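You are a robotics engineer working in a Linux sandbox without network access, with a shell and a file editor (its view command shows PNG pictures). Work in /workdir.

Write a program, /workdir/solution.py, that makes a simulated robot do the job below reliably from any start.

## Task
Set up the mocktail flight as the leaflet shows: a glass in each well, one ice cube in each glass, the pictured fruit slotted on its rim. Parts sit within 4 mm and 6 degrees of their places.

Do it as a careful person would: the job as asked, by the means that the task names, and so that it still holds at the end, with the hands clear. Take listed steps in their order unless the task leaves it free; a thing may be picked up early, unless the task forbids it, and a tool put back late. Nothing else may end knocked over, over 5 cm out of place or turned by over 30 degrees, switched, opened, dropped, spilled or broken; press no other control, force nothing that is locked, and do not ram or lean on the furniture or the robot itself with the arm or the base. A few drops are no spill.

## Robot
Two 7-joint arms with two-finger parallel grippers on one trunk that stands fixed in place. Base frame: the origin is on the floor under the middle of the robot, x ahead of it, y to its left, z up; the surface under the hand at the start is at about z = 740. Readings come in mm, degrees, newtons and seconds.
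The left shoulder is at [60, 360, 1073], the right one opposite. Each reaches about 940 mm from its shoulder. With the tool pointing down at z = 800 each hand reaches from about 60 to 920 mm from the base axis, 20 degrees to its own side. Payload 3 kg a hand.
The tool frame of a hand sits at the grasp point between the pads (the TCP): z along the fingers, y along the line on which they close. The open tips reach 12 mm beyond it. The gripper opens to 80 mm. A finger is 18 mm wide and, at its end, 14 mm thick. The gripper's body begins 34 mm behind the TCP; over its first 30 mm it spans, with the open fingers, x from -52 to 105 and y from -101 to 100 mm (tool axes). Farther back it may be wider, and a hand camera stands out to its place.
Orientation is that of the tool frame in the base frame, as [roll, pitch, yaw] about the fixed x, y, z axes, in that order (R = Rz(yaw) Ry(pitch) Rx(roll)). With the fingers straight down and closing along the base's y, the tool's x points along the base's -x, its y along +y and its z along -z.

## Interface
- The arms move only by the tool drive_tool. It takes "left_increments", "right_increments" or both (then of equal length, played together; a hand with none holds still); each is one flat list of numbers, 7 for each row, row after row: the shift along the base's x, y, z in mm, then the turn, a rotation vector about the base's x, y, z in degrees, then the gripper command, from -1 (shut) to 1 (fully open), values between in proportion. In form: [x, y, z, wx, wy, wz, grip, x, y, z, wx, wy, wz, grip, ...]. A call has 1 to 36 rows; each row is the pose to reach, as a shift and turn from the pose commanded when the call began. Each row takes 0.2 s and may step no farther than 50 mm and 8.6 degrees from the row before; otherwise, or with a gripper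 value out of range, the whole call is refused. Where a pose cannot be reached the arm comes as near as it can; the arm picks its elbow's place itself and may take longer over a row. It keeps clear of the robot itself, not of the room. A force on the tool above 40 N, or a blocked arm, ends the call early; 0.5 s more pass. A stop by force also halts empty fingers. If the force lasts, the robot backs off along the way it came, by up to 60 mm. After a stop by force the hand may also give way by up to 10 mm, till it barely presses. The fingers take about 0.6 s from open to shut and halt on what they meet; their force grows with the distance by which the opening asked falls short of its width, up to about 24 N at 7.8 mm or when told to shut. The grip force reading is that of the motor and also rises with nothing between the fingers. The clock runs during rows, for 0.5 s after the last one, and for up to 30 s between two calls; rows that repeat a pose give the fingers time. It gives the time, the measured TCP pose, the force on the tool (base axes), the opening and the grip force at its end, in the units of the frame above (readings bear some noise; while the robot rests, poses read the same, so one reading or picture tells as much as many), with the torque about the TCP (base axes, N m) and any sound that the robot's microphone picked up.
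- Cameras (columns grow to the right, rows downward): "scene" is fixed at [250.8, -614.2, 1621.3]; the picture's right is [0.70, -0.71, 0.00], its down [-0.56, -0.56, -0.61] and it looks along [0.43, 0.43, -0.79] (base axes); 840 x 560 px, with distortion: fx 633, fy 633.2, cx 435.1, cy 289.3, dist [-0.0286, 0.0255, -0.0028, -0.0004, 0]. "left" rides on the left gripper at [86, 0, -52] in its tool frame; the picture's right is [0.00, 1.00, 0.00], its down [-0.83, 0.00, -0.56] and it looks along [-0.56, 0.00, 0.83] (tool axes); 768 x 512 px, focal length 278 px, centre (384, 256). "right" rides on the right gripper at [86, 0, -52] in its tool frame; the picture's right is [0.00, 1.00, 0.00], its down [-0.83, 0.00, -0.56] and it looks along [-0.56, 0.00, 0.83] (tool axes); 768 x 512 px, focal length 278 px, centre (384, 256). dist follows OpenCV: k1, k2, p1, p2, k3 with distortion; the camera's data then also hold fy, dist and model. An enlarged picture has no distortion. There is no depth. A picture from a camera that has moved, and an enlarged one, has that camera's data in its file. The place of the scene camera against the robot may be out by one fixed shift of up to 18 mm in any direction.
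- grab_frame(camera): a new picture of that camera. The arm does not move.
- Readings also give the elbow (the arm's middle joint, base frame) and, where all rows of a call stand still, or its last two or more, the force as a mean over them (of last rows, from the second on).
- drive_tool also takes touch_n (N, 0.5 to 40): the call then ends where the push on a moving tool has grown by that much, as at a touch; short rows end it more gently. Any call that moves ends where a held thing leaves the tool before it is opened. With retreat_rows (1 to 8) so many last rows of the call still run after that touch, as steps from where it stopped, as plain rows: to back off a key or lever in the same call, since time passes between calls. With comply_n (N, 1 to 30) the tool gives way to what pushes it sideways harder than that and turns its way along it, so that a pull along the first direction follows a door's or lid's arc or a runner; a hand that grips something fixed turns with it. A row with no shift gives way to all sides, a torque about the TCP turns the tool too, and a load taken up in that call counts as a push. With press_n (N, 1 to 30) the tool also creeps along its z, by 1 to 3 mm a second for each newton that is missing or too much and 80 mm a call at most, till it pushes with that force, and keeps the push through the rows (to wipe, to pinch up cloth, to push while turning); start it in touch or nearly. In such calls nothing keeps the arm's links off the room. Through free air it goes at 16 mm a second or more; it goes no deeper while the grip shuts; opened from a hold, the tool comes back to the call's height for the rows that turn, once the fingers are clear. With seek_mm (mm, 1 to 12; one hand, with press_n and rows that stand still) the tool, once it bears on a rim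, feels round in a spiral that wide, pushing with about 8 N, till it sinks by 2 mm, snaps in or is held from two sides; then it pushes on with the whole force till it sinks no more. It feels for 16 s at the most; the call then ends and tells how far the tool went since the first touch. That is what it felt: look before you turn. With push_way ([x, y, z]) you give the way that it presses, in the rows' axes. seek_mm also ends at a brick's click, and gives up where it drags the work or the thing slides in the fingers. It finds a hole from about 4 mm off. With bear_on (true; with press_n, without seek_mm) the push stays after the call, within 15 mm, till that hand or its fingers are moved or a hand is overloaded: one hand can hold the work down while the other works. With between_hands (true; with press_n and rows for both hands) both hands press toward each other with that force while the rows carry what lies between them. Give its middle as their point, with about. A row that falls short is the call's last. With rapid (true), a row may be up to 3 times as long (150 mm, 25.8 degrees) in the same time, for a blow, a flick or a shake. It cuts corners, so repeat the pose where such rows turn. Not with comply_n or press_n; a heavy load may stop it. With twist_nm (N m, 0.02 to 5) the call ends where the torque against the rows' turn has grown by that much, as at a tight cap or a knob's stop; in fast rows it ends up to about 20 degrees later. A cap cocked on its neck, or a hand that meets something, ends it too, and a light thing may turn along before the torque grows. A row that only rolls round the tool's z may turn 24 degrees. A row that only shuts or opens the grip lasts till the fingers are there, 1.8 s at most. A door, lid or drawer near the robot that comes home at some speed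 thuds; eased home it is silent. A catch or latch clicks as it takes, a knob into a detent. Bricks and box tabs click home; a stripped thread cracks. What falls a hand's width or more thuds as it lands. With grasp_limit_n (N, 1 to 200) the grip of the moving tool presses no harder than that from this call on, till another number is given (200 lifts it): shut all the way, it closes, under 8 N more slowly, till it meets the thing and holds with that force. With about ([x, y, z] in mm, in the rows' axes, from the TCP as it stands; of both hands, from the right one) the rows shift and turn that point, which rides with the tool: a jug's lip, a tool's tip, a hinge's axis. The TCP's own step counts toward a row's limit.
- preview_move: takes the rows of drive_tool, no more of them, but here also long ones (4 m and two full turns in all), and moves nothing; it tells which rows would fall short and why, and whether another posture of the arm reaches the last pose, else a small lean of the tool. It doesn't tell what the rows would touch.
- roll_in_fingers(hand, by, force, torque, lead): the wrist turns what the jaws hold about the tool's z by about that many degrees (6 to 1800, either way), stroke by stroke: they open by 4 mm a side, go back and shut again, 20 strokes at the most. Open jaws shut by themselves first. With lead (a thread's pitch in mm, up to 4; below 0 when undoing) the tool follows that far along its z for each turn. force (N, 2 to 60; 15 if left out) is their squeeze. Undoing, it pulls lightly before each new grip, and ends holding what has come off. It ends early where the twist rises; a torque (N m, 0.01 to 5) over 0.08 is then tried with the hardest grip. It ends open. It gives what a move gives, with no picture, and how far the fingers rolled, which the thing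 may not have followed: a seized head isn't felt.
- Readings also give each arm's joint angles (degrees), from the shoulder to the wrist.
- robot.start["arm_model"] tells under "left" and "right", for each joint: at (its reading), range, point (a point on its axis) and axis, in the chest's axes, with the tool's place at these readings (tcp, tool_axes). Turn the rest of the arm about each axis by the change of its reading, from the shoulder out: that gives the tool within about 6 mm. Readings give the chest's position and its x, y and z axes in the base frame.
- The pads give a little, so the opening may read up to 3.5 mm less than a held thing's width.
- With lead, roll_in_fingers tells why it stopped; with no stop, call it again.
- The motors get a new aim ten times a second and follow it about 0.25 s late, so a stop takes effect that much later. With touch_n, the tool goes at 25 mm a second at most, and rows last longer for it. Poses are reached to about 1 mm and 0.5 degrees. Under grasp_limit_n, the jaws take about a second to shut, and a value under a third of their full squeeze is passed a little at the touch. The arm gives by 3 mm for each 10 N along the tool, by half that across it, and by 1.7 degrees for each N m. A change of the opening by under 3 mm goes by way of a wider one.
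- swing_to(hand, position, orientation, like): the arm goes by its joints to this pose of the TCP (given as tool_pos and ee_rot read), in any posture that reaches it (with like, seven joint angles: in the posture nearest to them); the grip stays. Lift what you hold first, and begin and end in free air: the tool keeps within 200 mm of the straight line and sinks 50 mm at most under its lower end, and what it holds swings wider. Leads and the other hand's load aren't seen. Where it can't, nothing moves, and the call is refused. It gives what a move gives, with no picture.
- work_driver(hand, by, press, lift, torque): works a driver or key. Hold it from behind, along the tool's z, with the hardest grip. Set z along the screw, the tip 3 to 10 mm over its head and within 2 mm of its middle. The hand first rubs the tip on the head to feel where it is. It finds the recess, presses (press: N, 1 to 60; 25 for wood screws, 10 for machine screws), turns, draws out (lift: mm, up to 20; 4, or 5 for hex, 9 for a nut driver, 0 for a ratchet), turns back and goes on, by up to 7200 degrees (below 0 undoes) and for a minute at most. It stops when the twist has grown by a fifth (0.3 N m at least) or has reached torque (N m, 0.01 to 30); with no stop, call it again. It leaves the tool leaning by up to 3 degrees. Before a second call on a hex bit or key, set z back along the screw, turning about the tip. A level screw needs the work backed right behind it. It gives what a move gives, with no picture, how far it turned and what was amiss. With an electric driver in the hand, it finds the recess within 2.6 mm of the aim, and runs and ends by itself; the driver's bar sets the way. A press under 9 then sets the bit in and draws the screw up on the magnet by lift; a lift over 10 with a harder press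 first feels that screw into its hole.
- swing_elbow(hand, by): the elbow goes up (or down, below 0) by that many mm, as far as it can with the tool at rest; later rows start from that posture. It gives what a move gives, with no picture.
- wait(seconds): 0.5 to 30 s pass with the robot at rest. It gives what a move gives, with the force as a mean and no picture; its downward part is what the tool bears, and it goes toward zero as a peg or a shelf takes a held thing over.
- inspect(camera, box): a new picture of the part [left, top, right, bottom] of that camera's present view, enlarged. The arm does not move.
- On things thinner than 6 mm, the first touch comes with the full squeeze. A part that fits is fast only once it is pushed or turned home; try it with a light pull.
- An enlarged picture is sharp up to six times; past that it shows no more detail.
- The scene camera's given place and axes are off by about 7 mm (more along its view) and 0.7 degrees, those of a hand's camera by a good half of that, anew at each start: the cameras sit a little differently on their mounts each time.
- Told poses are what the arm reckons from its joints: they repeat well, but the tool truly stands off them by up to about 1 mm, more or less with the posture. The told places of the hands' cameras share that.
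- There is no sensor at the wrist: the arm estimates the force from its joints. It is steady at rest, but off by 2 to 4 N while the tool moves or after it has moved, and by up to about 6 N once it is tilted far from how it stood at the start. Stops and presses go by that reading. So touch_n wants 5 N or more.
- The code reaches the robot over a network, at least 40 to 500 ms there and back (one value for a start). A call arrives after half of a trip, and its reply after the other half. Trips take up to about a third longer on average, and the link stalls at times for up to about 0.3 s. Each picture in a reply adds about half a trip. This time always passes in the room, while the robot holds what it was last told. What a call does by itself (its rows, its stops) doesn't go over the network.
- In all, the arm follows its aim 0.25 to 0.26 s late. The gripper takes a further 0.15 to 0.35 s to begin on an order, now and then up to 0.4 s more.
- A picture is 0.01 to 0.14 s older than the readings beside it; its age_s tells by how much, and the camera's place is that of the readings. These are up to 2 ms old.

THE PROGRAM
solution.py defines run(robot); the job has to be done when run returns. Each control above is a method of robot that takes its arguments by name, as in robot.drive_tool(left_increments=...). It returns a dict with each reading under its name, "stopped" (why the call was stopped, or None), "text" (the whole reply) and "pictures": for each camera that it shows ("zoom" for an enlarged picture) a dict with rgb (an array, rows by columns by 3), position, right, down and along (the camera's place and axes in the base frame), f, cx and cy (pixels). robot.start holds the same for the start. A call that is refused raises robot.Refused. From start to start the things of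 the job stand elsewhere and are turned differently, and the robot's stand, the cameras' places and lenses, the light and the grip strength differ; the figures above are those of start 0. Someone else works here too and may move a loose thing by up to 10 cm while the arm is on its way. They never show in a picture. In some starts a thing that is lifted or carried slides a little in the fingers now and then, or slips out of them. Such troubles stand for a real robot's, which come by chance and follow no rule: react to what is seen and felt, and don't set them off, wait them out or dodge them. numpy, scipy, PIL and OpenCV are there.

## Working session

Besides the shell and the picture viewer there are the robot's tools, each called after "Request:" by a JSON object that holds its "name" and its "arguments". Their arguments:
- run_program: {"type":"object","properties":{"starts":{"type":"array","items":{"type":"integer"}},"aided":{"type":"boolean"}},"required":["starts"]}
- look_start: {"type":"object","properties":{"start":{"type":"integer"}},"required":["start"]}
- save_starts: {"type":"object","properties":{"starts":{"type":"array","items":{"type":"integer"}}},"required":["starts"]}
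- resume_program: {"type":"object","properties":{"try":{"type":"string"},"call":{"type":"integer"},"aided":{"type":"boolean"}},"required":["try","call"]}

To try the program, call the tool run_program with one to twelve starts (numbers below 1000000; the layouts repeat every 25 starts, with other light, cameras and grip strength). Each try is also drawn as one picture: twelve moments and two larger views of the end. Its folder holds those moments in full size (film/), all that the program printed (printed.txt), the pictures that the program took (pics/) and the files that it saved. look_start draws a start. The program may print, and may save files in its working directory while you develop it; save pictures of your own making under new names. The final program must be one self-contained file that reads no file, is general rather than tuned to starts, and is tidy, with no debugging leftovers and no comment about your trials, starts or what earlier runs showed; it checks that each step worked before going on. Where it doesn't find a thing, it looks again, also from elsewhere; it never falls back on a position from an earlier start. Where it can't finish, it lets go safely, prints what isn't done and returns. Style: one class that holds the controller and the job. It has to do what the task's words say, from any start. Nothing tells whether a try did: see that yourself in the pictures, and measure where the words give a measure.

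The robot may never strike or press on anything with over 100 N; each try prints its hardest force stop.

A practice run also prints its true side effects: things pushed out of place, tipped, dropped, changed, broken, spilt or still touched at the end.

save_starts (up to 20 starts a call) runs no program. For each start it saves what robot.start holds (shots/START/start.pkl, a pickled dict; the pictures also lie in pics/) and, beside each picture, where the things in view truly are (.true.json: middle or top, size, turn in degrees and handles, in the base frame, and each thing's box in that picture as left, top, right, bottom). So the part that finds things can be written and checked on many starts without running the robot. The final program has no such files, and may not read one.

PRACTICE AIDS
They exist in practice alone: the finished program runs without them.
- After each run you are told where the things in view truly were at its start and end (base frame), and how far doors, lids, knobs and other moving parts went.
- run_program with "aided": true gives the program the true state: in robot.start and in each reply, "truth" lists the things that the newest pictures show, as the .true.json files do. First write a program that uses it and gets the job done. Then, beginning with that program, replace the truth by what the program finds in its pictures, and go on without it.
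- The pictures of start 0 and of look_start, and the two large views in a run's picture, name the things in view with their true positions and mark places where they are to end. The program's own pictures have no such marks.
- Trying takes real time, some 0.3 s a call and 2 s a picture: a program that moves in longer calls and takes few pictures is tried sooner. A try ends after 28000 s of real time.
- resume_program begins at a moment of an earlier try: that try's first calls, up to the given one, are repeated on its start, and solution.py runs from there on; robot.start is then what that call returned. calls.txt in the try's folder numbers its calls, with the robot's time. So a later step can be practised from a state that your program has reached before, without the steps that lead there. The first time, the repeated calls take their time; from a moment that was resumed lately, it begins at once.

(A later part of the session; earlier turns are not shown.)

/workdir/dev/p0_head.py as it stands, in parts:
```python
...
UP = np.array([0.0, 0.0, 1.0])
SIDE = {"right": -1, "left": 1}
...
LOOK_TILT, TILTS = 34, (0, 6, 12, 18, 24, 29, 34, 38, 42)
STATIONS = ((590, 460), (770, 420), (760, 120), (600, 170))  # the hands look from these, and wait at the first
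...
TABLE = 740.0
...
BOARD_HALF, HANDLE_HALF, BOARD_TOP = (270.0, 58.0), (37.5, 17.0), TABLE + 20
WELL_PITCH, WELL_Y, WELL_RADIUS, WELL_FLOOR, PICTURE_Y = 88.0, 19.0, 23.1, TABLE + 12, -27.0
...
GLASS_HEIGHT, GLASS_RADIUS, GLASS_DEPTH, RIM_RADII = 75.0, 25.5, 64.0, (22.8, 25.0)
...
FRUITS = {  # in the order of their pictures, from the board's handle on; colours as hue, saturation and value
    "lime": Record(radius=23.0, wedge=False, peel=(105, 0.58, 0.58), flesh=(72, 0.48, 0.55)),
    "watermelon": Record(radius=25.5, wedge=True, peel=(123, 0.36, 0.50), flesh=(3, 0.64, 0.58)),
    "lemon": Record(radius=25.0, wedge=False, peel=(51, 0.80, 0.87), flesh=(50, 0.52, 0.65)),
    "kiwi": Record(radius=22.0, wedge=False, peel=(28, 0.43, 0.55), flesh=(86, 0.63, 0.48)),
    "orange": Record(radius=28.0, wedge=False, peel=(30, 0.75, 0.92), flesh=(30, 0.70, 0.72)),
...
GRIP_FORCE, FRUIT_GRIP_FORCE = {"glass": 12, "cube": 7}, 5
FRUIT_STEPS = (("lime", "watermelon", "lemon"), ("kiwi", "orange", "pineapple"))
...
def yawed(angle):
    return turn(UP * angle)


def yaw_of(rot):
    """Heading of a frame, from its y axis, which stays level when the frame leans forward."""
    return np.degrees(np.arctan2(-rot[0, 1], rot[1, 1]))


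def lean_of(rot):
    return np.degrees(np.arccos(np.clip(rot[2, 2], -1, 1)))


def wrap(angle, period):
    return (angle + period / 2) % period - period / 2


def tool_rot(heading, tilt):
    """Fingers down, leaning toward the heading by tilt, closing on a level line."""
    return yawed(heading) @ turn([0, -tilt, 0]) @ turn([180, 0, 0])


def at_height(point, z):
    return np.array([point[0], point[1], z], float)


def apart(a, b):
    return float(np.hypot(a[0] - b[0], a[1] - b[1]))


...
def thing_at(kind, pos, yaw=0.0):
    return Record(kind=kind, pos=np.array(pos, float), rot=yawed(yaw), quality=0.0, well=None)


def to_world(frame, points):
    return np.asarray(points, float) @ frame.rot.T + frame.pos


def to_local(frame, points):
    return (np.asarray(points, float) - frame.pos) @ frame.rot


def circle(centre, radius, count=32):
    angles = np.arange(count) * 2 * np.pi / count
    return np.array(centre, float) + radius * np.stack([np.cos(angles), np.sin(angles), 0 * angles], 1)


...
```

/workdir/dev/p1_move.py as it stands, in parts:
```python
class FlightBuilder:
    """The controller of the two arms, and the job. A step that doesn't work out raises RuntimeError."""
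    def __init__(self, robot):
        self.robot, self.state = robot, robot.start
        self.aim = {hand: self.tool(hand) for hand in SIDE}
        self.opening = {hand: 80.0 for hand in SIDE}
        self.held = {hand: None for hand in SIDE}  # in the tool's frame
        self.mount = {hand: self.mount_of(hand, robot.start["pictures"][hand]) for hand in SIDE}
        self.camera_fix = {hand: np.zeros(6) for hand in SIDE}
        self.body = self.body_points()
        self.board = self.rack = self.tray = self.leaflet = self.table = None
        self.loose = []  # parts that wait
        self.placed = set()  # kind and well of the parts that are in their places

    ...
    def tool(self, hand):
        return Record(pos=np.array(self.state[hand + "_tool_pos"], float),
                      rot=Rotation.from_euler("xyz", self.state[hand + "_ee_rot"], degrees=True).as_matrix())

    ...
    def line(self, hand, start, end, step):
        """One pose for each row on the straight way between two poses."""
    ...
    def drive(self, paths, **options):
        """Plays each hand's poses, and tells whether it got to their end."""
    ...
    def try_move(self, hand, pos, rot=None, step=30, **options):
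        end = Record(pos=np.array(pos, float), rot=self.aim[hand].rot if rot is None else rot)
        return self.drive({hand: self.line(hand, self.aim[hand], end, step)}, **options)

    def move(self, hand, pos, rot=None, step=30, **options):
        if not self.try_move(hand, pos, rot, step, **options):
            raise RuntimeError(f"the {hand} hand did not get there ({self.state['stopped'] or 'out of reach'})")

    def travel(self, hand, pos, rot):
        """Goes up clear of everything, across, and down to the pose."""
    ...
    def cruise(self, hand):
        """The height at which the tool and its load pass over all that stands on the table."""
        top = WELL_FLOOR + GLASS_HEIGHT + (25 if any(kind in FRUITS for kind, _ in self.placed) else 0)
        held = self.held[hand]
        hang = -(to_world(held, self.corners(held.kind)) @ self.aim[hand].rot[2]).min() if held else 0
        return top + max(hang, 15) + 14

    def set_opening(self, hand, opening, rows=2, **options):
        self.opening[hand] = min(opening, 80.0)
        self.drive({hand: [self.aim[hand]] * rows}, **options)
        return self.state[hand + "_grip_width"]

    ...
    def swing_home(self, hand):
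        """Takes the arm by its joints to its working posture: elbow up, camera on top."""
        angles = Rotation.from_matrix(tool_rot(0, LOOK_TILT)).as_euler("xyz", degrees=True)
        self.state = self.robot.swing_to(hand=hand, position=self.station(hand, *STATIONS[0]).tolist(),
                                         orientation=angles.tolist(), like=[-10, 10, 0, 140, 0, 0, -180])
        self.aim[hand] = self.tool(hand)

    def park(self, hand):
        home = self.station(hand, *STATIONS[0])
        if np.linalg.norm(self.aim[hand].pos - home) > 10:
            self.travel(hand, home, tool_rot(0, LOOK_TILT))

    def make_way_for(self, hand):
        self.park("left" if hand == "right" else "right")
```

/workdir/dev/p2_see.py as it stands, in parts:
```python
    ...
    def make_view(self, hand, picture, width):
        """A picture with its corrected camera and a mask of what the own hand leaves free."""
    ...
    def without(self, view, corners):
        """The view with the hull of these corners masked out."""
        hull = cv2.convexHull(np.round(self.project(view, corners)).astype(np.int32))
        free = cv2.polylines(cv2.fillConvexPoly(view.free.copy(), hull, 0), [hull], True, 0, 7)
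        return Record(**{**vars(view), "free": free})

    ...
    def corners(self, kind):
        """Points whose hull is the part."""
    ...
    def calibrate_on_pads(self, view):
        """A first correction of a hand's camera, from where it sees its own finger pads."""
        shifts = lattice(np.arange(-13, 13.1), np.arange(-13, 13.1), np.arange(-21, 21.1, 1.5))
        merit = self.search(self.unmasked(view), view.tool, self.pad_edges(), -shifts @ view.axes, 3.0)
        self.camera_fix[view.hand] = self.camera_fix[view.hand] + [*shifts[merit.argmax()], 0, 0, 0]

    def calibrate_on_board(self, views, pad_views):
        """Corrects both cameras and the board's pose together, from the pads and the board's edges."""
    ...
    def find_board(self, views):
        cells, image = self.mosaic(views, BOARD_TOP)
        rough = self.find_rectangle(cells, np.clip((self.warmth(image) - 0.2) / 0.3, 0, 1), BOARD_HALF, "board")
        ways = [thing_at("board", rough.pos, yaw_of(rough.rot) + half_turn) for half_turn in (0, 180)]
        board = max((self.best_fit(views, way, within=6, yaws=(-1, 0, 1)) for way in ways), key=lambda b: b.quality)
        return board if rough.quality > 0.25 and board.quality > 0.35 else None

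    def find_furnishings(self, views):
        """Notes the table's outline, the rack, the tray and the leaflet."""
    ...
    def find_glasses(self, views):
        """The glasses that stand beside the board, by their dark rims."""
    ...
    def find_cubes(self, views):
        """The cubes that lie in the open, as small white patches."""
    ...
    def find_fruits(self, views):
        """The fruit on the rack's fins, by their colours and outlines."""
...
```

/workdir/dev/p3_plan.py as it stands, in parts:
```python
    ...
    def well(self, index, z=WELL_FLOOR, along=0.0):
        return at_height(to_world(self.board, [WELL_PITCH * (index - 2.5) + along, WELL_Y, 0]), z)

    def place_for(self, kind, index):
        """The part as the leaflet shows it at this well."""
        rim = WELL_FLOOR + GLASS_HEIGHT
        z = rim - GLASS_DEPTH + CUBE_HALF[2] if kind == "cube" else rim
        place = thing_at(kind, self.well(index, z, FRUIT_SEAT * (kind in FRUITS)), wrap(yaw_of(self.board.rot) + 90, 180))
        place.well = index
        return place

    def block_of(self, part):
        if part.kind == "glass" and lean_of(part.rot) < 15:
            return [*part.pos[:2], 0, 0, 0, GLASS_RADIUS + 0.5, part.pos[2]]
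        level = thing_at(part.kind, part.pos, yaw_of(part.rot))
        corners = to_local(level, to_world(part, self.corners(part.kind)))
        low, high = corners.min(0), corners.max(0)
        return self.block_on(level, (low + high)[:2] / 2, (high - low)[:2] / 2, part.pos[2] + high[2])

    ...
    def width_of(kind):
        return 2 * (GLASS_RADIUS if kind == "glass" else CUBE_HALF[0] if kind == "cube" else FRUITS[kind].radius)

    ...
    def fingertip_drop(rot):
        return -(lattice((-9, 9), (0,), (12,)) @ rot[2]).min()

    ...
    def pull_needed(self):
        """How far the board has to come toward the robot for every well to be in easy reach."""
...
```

```bash
cd /workdir && sed -i 's/STATIONS = .*/STATIONS = ((770, 420), (760, 120), (600, 170), (590, 460))  # the hands look from these, and wait at the last/' dev/p0_head.py && sed -i 's/STATIONS\[0\]/STATIONS[-1]/g' dev/p1_move.py && cat > dev/p4_job.py <<'E'
    # ---------------------------------------------------------------- taking stock

    def look_round(self):
        """Views of the whole table from both hands, each time from somewhat other places."""
        aside = 35 * yawed(137 * self.rounds)[:, 0] * (self.rounds > 0)
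        self.rounds += 1
        views = []
        for hand in SIDE:
            self.make_way_for(hand)
            self.opening[hand] = 6.0
            for station in STATIONS:
                self.travel(hand, self.station(hand, *station) + aside * [0.5, 1, 0], tool_rot(0, LOOK_TILT))
                views.append(self.look(hand))
        return views

    def get_ready(self):
        """Takes up the working posture and corrects the cameras; returns views of the table."""
        pads = []
        for hand in SIDE:
            self.swing_home(hand)
        for hand in SIDE:
            self.travel(hand, self.station(hand, *STATIONS[0]), tool_rot(0, LOOK_TILT))
            pads.append(self.look(hand, at=self.tool(hand).pos))
            self.calibrate_on_pads(pads[-1])
        views = self.look_for_board()
        self.calibrate_on_board(views, [self.make_view(view.hand, view.picture, view.width) for view in pads])
        return [self.make_view(view.hand, view.picture, view.width) for view in views]

    def look_for_board(self):
        for _ in range(3):
            views = self.look_round()
            board = self.find_board(views)
            if board:
                self.board = board
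                return views
        raise RuntimeError("the board is not to be seen")

    def survey(self, views=None):
        views = views or self.look_for_board()
        self.find_furnishings(views)
        self.loose = self.find_glasses(views) + self.find_fruits(views)
        self.loose += [cube for cube in self.find_cubes(views)
                       if all(apart(cube.pos, self.well(index)) > 30 for kind, index in self.placed if kind == "glass")]

    def check_board(self, view):
        board = self.fit(view, self.board)
        if board.quality < 0.5:
            raise RuntimeError("the board is not where it was")
        self.board = board

    # ---------------------------------------------------------------- handling parts

    def spot(self, hand, part):
        """The part as the hand sees it from just above."""
        view = self.look(hand, at=part.pos)
        found = self.fit(view, part, within=7, yaws=range(-40, 41, 10) if part.kind == "cube" else (0,))
        if found.quality < 0.6:
            raise RuntimeError(f"the {part.kind} is not where it was")
        return found

    def pick_up(self, part, grip):
        hand = grip.hand
        self.make_way_for(hand)
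        self.opening[hand] = min(grip.opening + 14, 80.0)
        rot = tool_rot(grip.heading, grip.tilt)
        self.travel(hand, at_height(part.pos, self.cruise(hand)), rot)
        found = self.spot(hand, part)
        if part.kind == "cube":
            self.move(hand, found.pos + (grip.rise + 38) * UP, step=15)
            found = self.spot(hand, found)
        heading = grip.heading + wrap(yaw_of(found.rot) - yaw_of(part.rot), 90)
        rot = tool_rot(heading, grip.tilt)
        self.opening[hand] = grip.opening
        top = self.block_of(found)[6]
        self.move(hand, at_height(found.pos, top + 20), rot, step=8)
        self.move(hand, found.pos + grip.rise * UP, rot, step=5, touch_n=9)
        width = self.set_opening(hand, 0.0, rows=6, grasp_limit_n=GRIP_FORCE.get(part.kind, FRUIT_GRIP_FORCE))
        if abs(width + 1 - self.width_of(part.kind)) > 5:
            raise RuntimeError(f"the fingers missed the {part.kind}")
        self.loose = [other for other in self.loose if other is not part]
        self.held[hand] = seen_from(self.tool(hand), thing_at(part.kind, found.pos, heading))
        self.move(hand, self.aim[hand].pos + 36 * UP, step=8)

    def look_at_load(self, hand):
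        """Notes how the part lies in the fingers now; returns the view without it."""
        view = self.look(hand, at=self.tool(hand).pos - 25 * UP, zoom=1.7)
        part = placed_in(view.tool, self.held[hand])
        found = self.fit(view, part, within=2, spread=(2, 2, 2, 2, 2, 0.01 if part.kind == "glass" else 2))
        if found.quality > 0.5:
            self.held[hand] = seen_from(view.tool, found)
        return self.without(view, to_world(found, self.corners(part.kind)))

    def tool_for(self, hand, place, grip, above=0.0):
        """The tool's position and orientation that bring the held part so far above a place."""
        held = self.held[hand]
        heading = grip.heading + (place.kind != "glass") * wrap(yaw_of(place.rot) - grip.heading, 90)
        rot = yawed(heading) @ held.rot.T
        return place.pos + above * UP - rot @ held.pos, rot

    def let_go(self, hand, slack=9):
        kind = self.held[hand].kind
        self.held[hand] = None
        self.set_opening(hand, self.width_of(kind) + slack, rows=4)
        self.move(hand, at_height(self.aim[hand].pos, max(self.cruise(hand), self.aim[hand].pos[2] + 40)), step=10)

    def put_down(self, place, grip):
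        hand, kind = grip.hand, place.kind
        over_glass = place.well is not None and kind != "glass"
        hover = 22 if kind == "glass" else 40 if kind in FRUITS else 76 if over_glass else 20
        self.travel(hand, *self.tool_for(hand, place, grip, hover))
        view = self.look_at_load(hand)
        if place.well is not None:
            self.check_board(view)
            place = self.place_for(kind, place.well)
        if over_glass:
            glass = self.place_for("glass", place.well)
            found = self.fit(view, glass, within=2)
            if found.quality > 0.5:
                place.pos += found.pos - glass.pos
        self.move(hand, *self.tool_for(hand, place, grip, hover - 5), step=4)
        if kind == "glass":
            self.try_move(hand, *self.tool_for(hand, place, grip, -2), step=4, touch_n=6)
        else:
            pos, rot = self.tool_for(hand, place, grip, 1.5)
            if over_glass:
                pos[2] = max(pos[2], WELL_FLOOR + GLASS_HEIGHT + self.fingertip_drop(rot) + 0.5)
            self.try_move(hand, pos, rot, step=4, touch_n=6)
        self.let_go(hand)
        if place.well is None:
            self.loose.append(self.spot(hand, place))
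            return self.loose[-1]
        self.placed.add((kind, place.well))
        self.inspect_place(hand, place)

    def inspect_place(self, hand, place):
        rot = self.aim[hand].rot
        self.opening[hand] = 80.0
        self.move(hand, at_height(self.well(place.well) - rot @ self.mount[hand].pos, self.cruise(hand)))
        view = self.look(hand, at=place.pos, zoom=2.5)
        return self.fit(view, place, within=6, yaws=range(-40, 41, 10) if place.kind == "cube" else (0,))

    # ---------------------------------------------------------------- the job

    def recover(self):
        for hand in SIDE:
            self.held[hand] = None
            if self.aim[hand].pos[2] < TABLE + 200:
                self.look(hand)
                self.set_opening(hand, self.state[hand + "_grip_width"] + 10)
                self.try_move(hand, at_height(self.aim[hand].pos, TABLE + 200))
        self.survey()

    def serve(self, kind, index):
        for _ in range(3):
            try:
                parts = [part for part in self.loose if part.kind == kind]
                if not parts:
                    raise RuntimeError("none is to be seen")
                plan = self.plan(parts, self.place_for(kind, index))
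                part = plan.part
                for leg, place in plan.way:
                    self.pick_up(part, leg.pick)
                    part = self.put_down(place, leg.put)
                return
            except RuntimeError as trouble:
                print(f"{kind} for well {index + 1}: {trouble}")
                self.recover()

    def pull_board(self, pull):
        """Draws the board toward the robot with a fingertip in each end well."""
        ends = dict(zip(SIDE, sorted((self.well(0, BOARD_TOP), self.well(5, BOARD_TOP)), key=lambda end: end[1])))
        rot = tool_rot(0, 24)
        for hand, end in ends.items():
            self.opening[hand] = 1.0
            self.travel(hand, end + 30 * UP, rot)
        for hand, end in ends.items():
            self.move(hand, end + 9 * UP, step=5, touch_n=7)
        for shift, step in (((-pull - 9, 0, 9), 4), ((-pull - 2, 0, 9), 4), ((-pull - 2, 0, 110), 15)):
            paths = {hand: self.line(hand, self.aim[hand], Record(pos=end + shift, rot=rot), step) for hand, end in ends.items()}
            count = max(map(len, paths.values()))
            self.drive({hand: path + path[-1:] * (count - len(path)) for hand, path in paths.items()})

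    def build(self):
        self.survey(self.get_ready())
        pull = self.pull_needed()
        if pull:
            self.pull_board(pull)
            self.survey()
        wells = sorted(range(6), key=lambda index: self.well(index)[1])
        for kind in ("glass", "cube"):
            for index in wells:
                self.serve(kind, index)
        for step in FRUIT_STEPS:
            nearness = {part.kind: part.pos[0] for part in self.loose}
            for kind in sorted(step, key=lambda kind: nearness.get(kind, 0)):
                self.serve(kind, list(FRUITS).index(kind))
        for hand in SIDE:
            self.park(hand)


def run(robot):
    FlightBuilder(robot).build()
E
python3 - <<'E'
s=open('/workdir/dev/p0_head.py').read()
s=s.replace('''def circle(''','''def placed_in(frame, thing):
    return Record(kind=thing.kind, pos=to_world(frame, thing.pos), rot=frame.rot @ thing.rot)


def seen_from(frame, thing):
    return Record(kind=thing.kind, pos=to_local(frame, thing.pos), rot=frame.rot.T @ thing.rot)


def circle(''')
open('/workdir/dev/p0_head.py','w').write(s)
s=open('/workdir/dev/p1_move.py').read()
s=s.replace("        self.loose = []","        self.rounds = 0\n        self.loose = []")
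open('/workdir/dev/p1_move.py','w').write(s)
E
cat > dev/dbg.py <<'E'


import pickle, traceback, sys


class Spy:
    def __init__(s, robot):
        s.r, s.start, s.Refused, s.truth, s.n, s.events = robot, robot.start, robot.Refused, None, 0, []

    def __getattr__(s, name):
        def call(**kw):
            out = getattr(s.r, name)(**kw); s.n += 1
            if out.get("pictures"): s.truth = out.get("truth")
            if "time_s" in out and name in ("drive_tool", "swing_to"):
                extra = [l for l in out["text"].split("\n") if l and not l.startswith(("left", "right", "chest", "time", "stopped"))]
                h = "left" if "left_increments" in kw or kw.get("hand") == "left" else "right"
                s.events.append((s.n, h, {k: v for k, v in kw.items() if "incre" not in k}, {k: v for k, v in out.items() if k not in ("truth", "pictures")}))
                if extra or (out["stopped"] and "as much as was asked" not in out["stopped"]):
                    s.say(f"  !{s.n} {h} {out[h + '_tool_pos']} w{out[h + '_grip_width']} {out['stopped']} {extra}")
            return out
        return call

    def say(s, text):
        open("dbg.txt", "a").write(text + "\n")


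class Debug(FlightBuilder):
    def __init__(s, robot):
        s.log = []
        super().__init__(robot)

    def look(s, hand, at=None, zoom=2.0):
        v = super().look(hand, at, zoom); v.truth = s.robot.truth; v.n = s.robot.n
        p = dict(v.picture); p["rgb"] = cv2.imencode(".jpg", p["rgb"][..., ::-1], [cv2.IMWRITE_JPEG_QUALITY, 98, cv2.IMWRITE_JPEG_SAMPLING_FACTOR, cv2.IMWRITE_JPEG_SAMPLING_FACTOR_444])[1]
        state = pickle.dumps({k: x for k, x in vars(s).items() if k not in ("robot", "log", "body", "state")})
        s.log.append(dict(n=v.n, by=sys._getframe(1).f_code.co_name, hand=hand, width=v.width, picture=p, truth=v.truth, at=at, state=state))
        return v

    def fit(s, view, thing, *a, **k):
        r = super().fit(view, thing, *a, **k); by = sys._getframe(1).f_code.co_name
        if by not in ("<listcomp>", "<genexpr>", "best_fit"):
            text = f"  {getattr(view, 'n', 0)} {by} {r.kind} q{r.quality:.2f} s{r.seen:.2f} {r.pos.round(1)} y{yaw_of(r.rot):.1f} l{lean_of(r.rot):.1f} moved{(r.pos - thing.pos).round(1)}"
            T = [t for t in getattr(view, "truth", None) or [] if r.kind in t["name"]]
            if T:
                c = to_world(r, {"glass": [0, 0, -37.5], "cube": [0, 0, 0], "board": [-37.5, 0, -10], "watermelon": [0, 0, -6], "pineapple": [0, 0, -6]}.get(r.kind, [0, 0, -3]))
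                t = min(T, key=lambda t: apart(t["centre"], c))
                if apart(t["centre"], c) < 40 or r.kind not in ("glass", "cube"):
                    text += f" ERR{(c - t['centre']).round(1)} y{wrap(yaw_of(r.rot) - t['yaw'], 90) * (r.kind != 'glass'):.0f} tilt{t['tilt']}"
            s.robot.say(text)
        return r

    def pick_up(s, part, grip, *a, **k):
        s.robot.say(f"{s.robot.n} t{s.state['time_s']:.0f} PICK {part.kind} {part.pos.round()} {grip.hand} h{wrap(grip.heading,360):.0f} t{grip.tilt} rise{grip.rise:.0f} c{grip.cost:.1f}")
        r = super().pick_up(part, grip, *a, **k)
        s.robot.say(f"  w{s.state[grip.hand + '_grip_width']} q{np.round(s.state[grip.hand + '_joint angles'])}")
        return r

    def let_go(s, hand, *a, **k):
        s.robot.say(f"  {s.robot.n} let go at {s.tool(hand).pos} F{s.state[hand + '_contact_force']} stop {bool(s.state['stopped'])} q{np.round(s.state[hand + '_joint angles'])}")
        return super().let_go(hand, *a, **k)


def run(robot):
    np.set_printoptions(suppress=True, linewidth=200)
    spy = Spy(robot); f = Debug(spy)
    import builtins
    globals()["print"] = lambda *a: (builtins.print(*a), spy.say("** " + " ".join(map(str, a))))
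    try:
        f.build()
    except Exception:
        print(traceback.format_exc())
    pickle.dump((f.log, spy.events), open("log.pkl", "wb"))
E
cat > dev/mk.sh <<'E'
#!/bin/sh
cd /workdir; cat dev/p[0-9]_*.py > solution.py
for f in "$@"; do cat dev/$f.py >> solution.py; done
python3 -m py_compile solution.py && wc -l solution.py
E
chmod +x dev/mk.sh; dev/mk.sh dbg
```

```text
1175 solution.py
```

Request:
{"name": "run_program", "arguments": {"starts": [0,10,4,7], "aided": true}}

```text
start 0: the program ran to its end; ended at 2847 s after 1043 calls; force stops 0; side effects: none; picture: runs/009_start0/film.png
truly, at the start (base frame, mm): flight board middle [838.0, -40.0, 750.0], turned 82.0 degrees; tasting glass middle [663.0, 301.0, 777.0], turned -66.0 degrees; small ice cube middle [894.0, -488.0, 750.0], turned 145.0 degrees; lime wheel middle [688.0, -123.0, 785.0], turned -94.0 degrees; tasting glass middle [674.0, 108.0, 777.0], turned 98.0 degrees; small ice cube middle [831.0, -488.0, 750.0], turned 46.0 degrees; watermelon wedge middle [616.0, -119.0, 782.0], turned -94.0 degrees; tasting glass middle [570.0, 438.0, 777.0], turned -34.0 degrees; small ice cube middle [544.0, -202.0, 750.0], turned 111.0 degrees; lemon wheel middle [677.0, -293.0, 785.0], turned -94.0 degrees; tasting glass middle [670.0, 210.0, 777.0], turned 64.0 degrees; small ice cube middle [642.0, -416.0, 754.0], turned 94.0 degrees; kiwi slice middle [611.0, -203.0, 785.0], turned -94.0 degrees; tasting glass middle [621.0, 5.0, 777.0], turned -15.0 degrees; small ice cube middle [622.0, -561.0, 750.0], turned -29.0 degrees; orange wheel middle [606.0, -288.0, 785.0], turned -94.0 degrees
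truly, at the end (base frame, mm): flight board middle [838.0, -40.0, 750.0], turned 82.0 degrees; tasting glass middle [830.0, 44.0, 789.0], turned -81.0 degrees; lime wheel middle [775.0, -178.0, 765.0], turned -140.0 degrees; tasting glass middle [723.0, -148.0, 774.0], turned 108.0 degrees; small ice cube middle [742.0, -229.0, 750.0], turned -8.0 degrees; watermelon wedge middle [779.0, -109.0, 778.0], turned -127.0 degrees; tasting glass middle [817.0, -43.0, 789.0], turned -94.0 degrees; small ice cube middle [718.0, -231.0, 750.0], turned -94.0 degrees; lemon wheel middle [816.0, -24.0, 840.0], turned -94.0 degrees; tasting glass middle [816.0, -226.0, 792.0], turned 45.0 degrees; kiwi slice middle [835.0, 68.0, 824.0], turned -104.0 degrees; tasting glass middle [810.0, -132.0, 794.0], turned -42.0 degrees; small ice cube middle [745.0, -206.0, 751.0], turned 173.0 degrees; orange wheel middle [847.0, 155.0, 824.0], turned -98.0 degrees; tasting glass middle [842.0, 131.0, 789.0], turned -102.0 degrees; pineapple wedge middle [855.0, 221.0, 772.0], turned -98.0 degrees
re it was
glass for well 2: the glass is not where it was
glass for well 2: the right hand did not get there (out of reach)
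glass for well 6: none is to be seen
glass for well 6: none is to be seen
glass for well 6: none is to be seen
cube for well 1: the board is not where it was
cube for well 1: the board is not where it was
cube for well 1: the board is not where it was
cube for well 2: the board is not where it was
cube for well 2: the board is not where it was
cube for well 2: the cube is not where it was
cube for well 3: the cube is not where it was
cube for well 3: the board is not where it was
cube for well 3: the cube is not where it was
cube for well 4: the cube is not where it was
cube for well 4: the right hand did not get there (stopped in row 2 (right hand): the force on the tool changed by as much as was asked; the commanded pose now lies on the row's line, as far along as the tool got)
cube for well 4: the right hand did not get there (stopped in row 3 (right hand): the force on the tool changed by as much as was asked; the commanded pose now lies on the row's line, as far along as the tool got)
cube for well 5: the right hand did not get there (stopped in row 3 (right hand): the force on the tool changed by as much as was asked; the commanded pose now lies on the row's line, as far along as the tool got)
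cube for well 5: the cube is not where it was
cube for well 5: the right hand did not get there (stopped in row 3 (right hand): the force on the tool changed by as much as was asked; the commanded pose now lies on the row's line, as far along as the tool got)
cube for well 6: the right hand did not get there (stopped in row 4 (right hand): the force on the tool changed by as much as was asked; the commanded pose now lies on the row's line, as far along as the tool got)
cube for well 6: the right hand did not get there (stopped in row 4 (right hand): the force on the tool changed by as much as was asked; the commanded pose now lies on the row's line, as far along as the tool got)
cube for well 6: the cube is not where it was
watermelon for well 2: the board is not where it was
watermelon for well 2: none is to be seen
watermelon for well 2: none is to be seen
lime for well 1: the board is not where it was
lime for well 1: none is to be seen
lime for well 1: none is to be seen
lemon for well 3: the board is not where it was
lemon for well 3: none is to be seen
lemon for well 3: none is to be seen
kiwi for well 4: the fingers missed the kiwi

start 10: the program ran to its end; ended at 71 s after 24 calls; force stops 0; side effects: none; picture: runs/009_start10/film.png
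truly, at the start (base frame, mm): flight board middle [894.0, 150.0, 750.0], turned -89.0 degrees; tasting glass middle [665.0, 420.0, 777.0], turned -11.0 degrees; small ice cube middle [667.0, 58.0, 750.0], turned 132.0 degrees; lime wheel middle [721.0, -5.0, 785.0], turned -90.0 degrees; tasting glass middle [763.0, 204.0, 777.0], turned -66.0 degrees; small ice cube middle [594.0, -106.0, 750.0], turned 104.0 degrees; watermelon wedge middle [649.0, -5.0, 782.0], turned -90.0 degrees; tasting glass middle [772.0, 635.0, 777.0], turned -155.0 degrees; small ice cube middle [820.0, -361.0, 750.0], turned 38.0 degrees; lemon wheel middle [721.0, -175.0, 785.0], turned -90.0 degrees; tasting glass middle [749.0, 116.0, 777.0], turned 27.0 degrees; small ice cube middle [652.0, -432.0, 750.0], turned 4.0 degrees; kiwi slice middle [649.0, -90.0, 785.0], turned -90.0 degrees; tasting glass middle [660.0, 122.0, 777.0], turned -85.0 degrees; small ice cube middle [583.0, -322.0, 750.0], turned 169.0 degrees; orange wheel middle [649.0, -175.0, 785.0], turned -90.0 degrees
truly, at the end (base frame, mm): flight board middle [894.0, 150.0, 750.0], turned -89.0 degrees; tasting glass middle [665.0, 420.0, 777.0], turned -11.0 degrees; small ice cube middle [667.0, 58.0, 750.0], turned 132.0 degrees; lime wheel middle [721.0, -5.0, 785.0], turned -90.0 degrees; tasting glass middle [763.0, 204.0, 777.0], turned -66.0 degrees; small ice cube middle [594.0, -106.0, 750.0], turned 104.0 degrees; watermelon wedge middle [649.0, -5.0, 782.0], turned -90.0 degrees; tasting glass middle [772.0, 635.0, 777.0], turned -155.0 degrees; small ice cube middle [820.0, -361.0, 750.0], turned 38.0 degrees; lemon wheel middle [721.0, -175.0, 785.0], turned -90.0 degrees; tasting glass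 middle [749.0, 116.0, 777.0], turned 27.0 degrees; small ice cube middle [652.0, -432.0, 750.0], turned 4.0 degrees; kiwi slice middle [649.0, -90.0, 785.0], turned -90.0 degrees; tasting glass middle [660.0, 122.0, 777.0], turned -85.0 degrees; small ice cube middle [583.0, -322.0, 750.0], turned 169.0 degrees; orange wheel middle [649.0, -175.0, 785.0], turned -90.0 degrees
Traceback (most recent call last):
  File "solution.py", line 1172, in run
    f.build()
    ~~~~~~~^^
  File "solution.py", line 1088, in build
    self.pull_board(pull)
    ~~~~~~~~~~~~~~~^^^^^^
  File "solution.py", line 1076, in pull_board
    self.travel(hand, end + 30 * UP, rot)
    ~~~~~~~~~~~^^^^^^^^^^^^^^^^^^^^^^^^^^
  File "solution.py", line 220, in travel
    raise RuntimeError(f"the {hand} hand did not get there ({self.state['stopped'] or 'out of reach'})")
RuntimeError: the right hand did not get there (out of reach)

start 4: the program ran to its end; ended at 1300 s after 517 calls; force stops 0; side effects: none; picture: runs/009_start4/film.png
truly, at the start (base frame, mm): flight board middle [866.0, -115.0, 750.0], turned 85.0 degrees; tasting glass middle [662.0, 18.0, 777.0], turned 157.0 degrees; small ice cube middle [618.0, -524.0, 750.0], turned -163.0 degrees; lime wheel middle [700.0, -92.0, 785.0], turned -91.0 degrees; tasting glass middle [698.0, 442.0, 777.0], turned -136.0 degrees; small ice cube middle [559.0, -192.0, 750.0], turned 6.0 degrees; watermelon wedge middle [628.0, -90.0, 782.0], turned -91.0 degrees; tasting glass middle [734.0, 270.0, 777.0], turned 91.0 degrees; small ice cube middle [630.0, -450.0, 754.0], turned -105.0 degrees; lemon wheel middle [695.0, -262.0, 785.0], turned -91.0 degrees; tasting glass middle [579.0, 17.0, 777.0],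 turned 30.0 degrees; small ice cube middle [596.0, -360.0, 754.0], turned 20.0 degrees; kiwi slice middle [626.0, -175.0, 785.0], turned -91.0 degrees; tasting glass middle [623.0, 337.0, 777.0], turned -160.0 degrees; small ice cube middle [854.0, -545.0, 750.0], turned -24.0 degrees; orange wheel middle [623.0, -260.0, 785.0], turned -91.0 degrees
truly, at the end (base frame, mm): flight board middle [866.0, -115.0, 750.0], turned 85.0 degrees; tasting glass middle [829.0, -293.0, 789.0], turned 129.0 degrees; lime wheel middle [832.0, -269.0, 824.0], turned -98.0 degrees; tasting glass middle [862.0, 55.0, 789.0], turned -153.0 degrees; watermelon wedge middle [840.0, -182.0, 821.0], turned -98.0 degrees; tasting glass middle [853.0, -33.0, 789.0], turned 55.0 degrees; lemon wheel middle [850.0, -96.0, 824.0], turned -102.0 degrees; tasting glass middle [837.0, -206.0, 789.0], turned 7.0 degrees; small ice cube middle [870.0, 132.0, 762.0], turned 85.0 degrees; kiwi slice middle [626.0, -170.0, 785.0], turned -92.0 degrees; tasting glass middle [623.0, 337.0, 777.0], turned -160.0 degrees; orange wheel middle [865.0, 78.0, 824.0], turned -96.0 degrees; tasting glass middle [847.0, -119.0, 789.0], turned 55.0 degrees; pineapple wedge middle [872.0, 160.0, 780.0], turned -95.0 degrees; ice plate middle [665.0, -408.0, 746.0], turned -4.0 degrees; garnish holder middle [662.0, -171.0, 764.0], turned -92.0 degrees
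glass for well 5: the glass is not where it was
glass for well 5: the glass is not where it was
glass for well 6: the glass is not where it was
glass for well 6: the glass is not where it was
glass for well 6: the glass is not where it was
lime for well 1: the right hand did not get there (stopped in row 5 (right hand): the held thing left the tool; the commanded pose is now the measured one)
kiwi for well 4: the fingers missed the kiwi
kiwi for well 4: the fingers missed the kiwi
kiwi for well 4: the fingers missed the kiwi

start 7: the program ran to its end; ended at 2351 s after 1006 calls; force stops 0; side effects: none; picture: runs/009_start7/film.png
truly, at the start (base frame, mm): flight board middle [863.0, 9.0, 750.0], turned -97.0 degrees; tasting glass middle [677.0, 229.0, 777.0], turned 89.0 degrees; small ice cube middle [816.0, -439.0, 750.0], turned 94.0 degrees; lime wheel middle [677.0, -67.0, 785.0], turned -104.0 degrees; tasting glass middle [586.0, 388.0, 777.0], turned 44.0 degrees; small ice cube middle [558.0, -479.0, 750.0], turned -130.0 degrees; watermelon wedge middle [607.0, -50.0, 782.0], turned -104.0 degrees; tasting glass middle [870.0, 402.0, 777.0], turned 125.0 degrees; small ice cube middle [631.0, -479.0, 750.0], turned -44.0 degrees; lemon wheel middle [636.0, -232.0, 785.0], turned -104.0 degrees; tasting glass middle [732.0, 379.0, 777.0], turned 51.0 degrees; small ice cube middle [681.0, -395.0, 754.0], turned 40.0 degrees; kiwi slice middle [586.0, -132.0, 785.0], turned -104.0 degrees; tasting glass middle [617.0, 102.0, 777.0], turned -9.0 degrees; small ice cube middle [772.0, -367.0, 750.0], turned -50.0 degrees; orange wheel middle [566.0, -215.0, 785.0], turned -104.0 degrees
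truly, at the end (base frame, mm): flight board middle [855.0, 10.0, 750.0], turned -97.0 degrees; tasting glass middle [677.0, 229.0, 777.0], turned 89.0 degrees; small ice cube middle [837.0, -256.0, 762.0], turned 46.0 degrees; lime wheel middle [896.0, 165.0, 824.0], turned -88.0 degrees; tasting glass middle [896.0, 190.0, 789.0], turned 14.0 degrees; small ice cube middle [854.0, -150.0, 762.0], turned -106.0 degrees; watermelon wedge middle [861.0, 2.0, 765.0], turned 42.0 degrees; tasting glass middle [864.0, -67.0, 785.0], turned -52.0 degrees; lemon wheel middle [766.0, -71.0, 765.0], turned 36.0 degrees; tasting glass middle [732.0, 379.0, 777.0], turned 51.0 degrees; small ice cube middle [681.0, -395.0, 754.0], turned 40.0 degrees; kiwi slice middle [879.0, -118.0, 765.0], turned -116.0 degrees; tasting glass middle [617.0, 104.0, 777.0], turned -9.0 degrees; small ice cube middle [954.0, -85.0, 750.0], turned -140.0 degrees; orange wheel middle [852.0, -231.0, 789.0], turned -58.0 degrees; tasting glass middle [885.0, 101.0, 789.0], turned 45.0 degrees
glass for well 6: the glass is not where it was
glass for well 6: the glass is not where it was
glass for well 6: the glass is not where it was
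glass for well 5: the glass is not where it was
glass for well 5: the glass is not where it was
glass for well 5: the glass is not where it was
glass for well 4: the glass is not where it was
glass for well 4: the glass is not where it was
glass for well 4: the glass is not where it was
glass for well 3: the left hand did not get there (out of reach)
glass for well 3: the glass is not where it was
glass for well 3: the glass is not where it was
glass for well 2: the glass is not where it was
glass for well 2: the glass is not where it was
cube for well 6: the board is not where it was
cube for well 3: the left hand did not get there (out of reach)
cube for well 3: the left hand did not get there (out of reach)
cube for well 3: the left hand did not get there (out of reach)
cube for well 2: the left hand did not get there (out of reach)
cube for well 2: the cube is not where it was
cube for well 2: the right hand did not get there (stopped in row 5 (right hand): the force on the tool changed by as much as was asked; the commanded pose now lies on the row's line, as far along as the tool got)
cube for well 1: the cube is not where it was
cube for well 1: the cube is not where it was
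cube for well 1: the cube is not where it was
watermelon for well 2: the left hand did not get there (out of reach)
watermelon for well 2: none is to be seen
watermelon for well 2: none is to be seen
lemon for well 3: the left hand did not get there (out of reach)
lemon for well 3: none is to be seen
lemon for well 3: none is to be seen
lime for well 1: the board is not where it was
lime for well 1: none is to be seen
lime for well 1: none is to be seen
```

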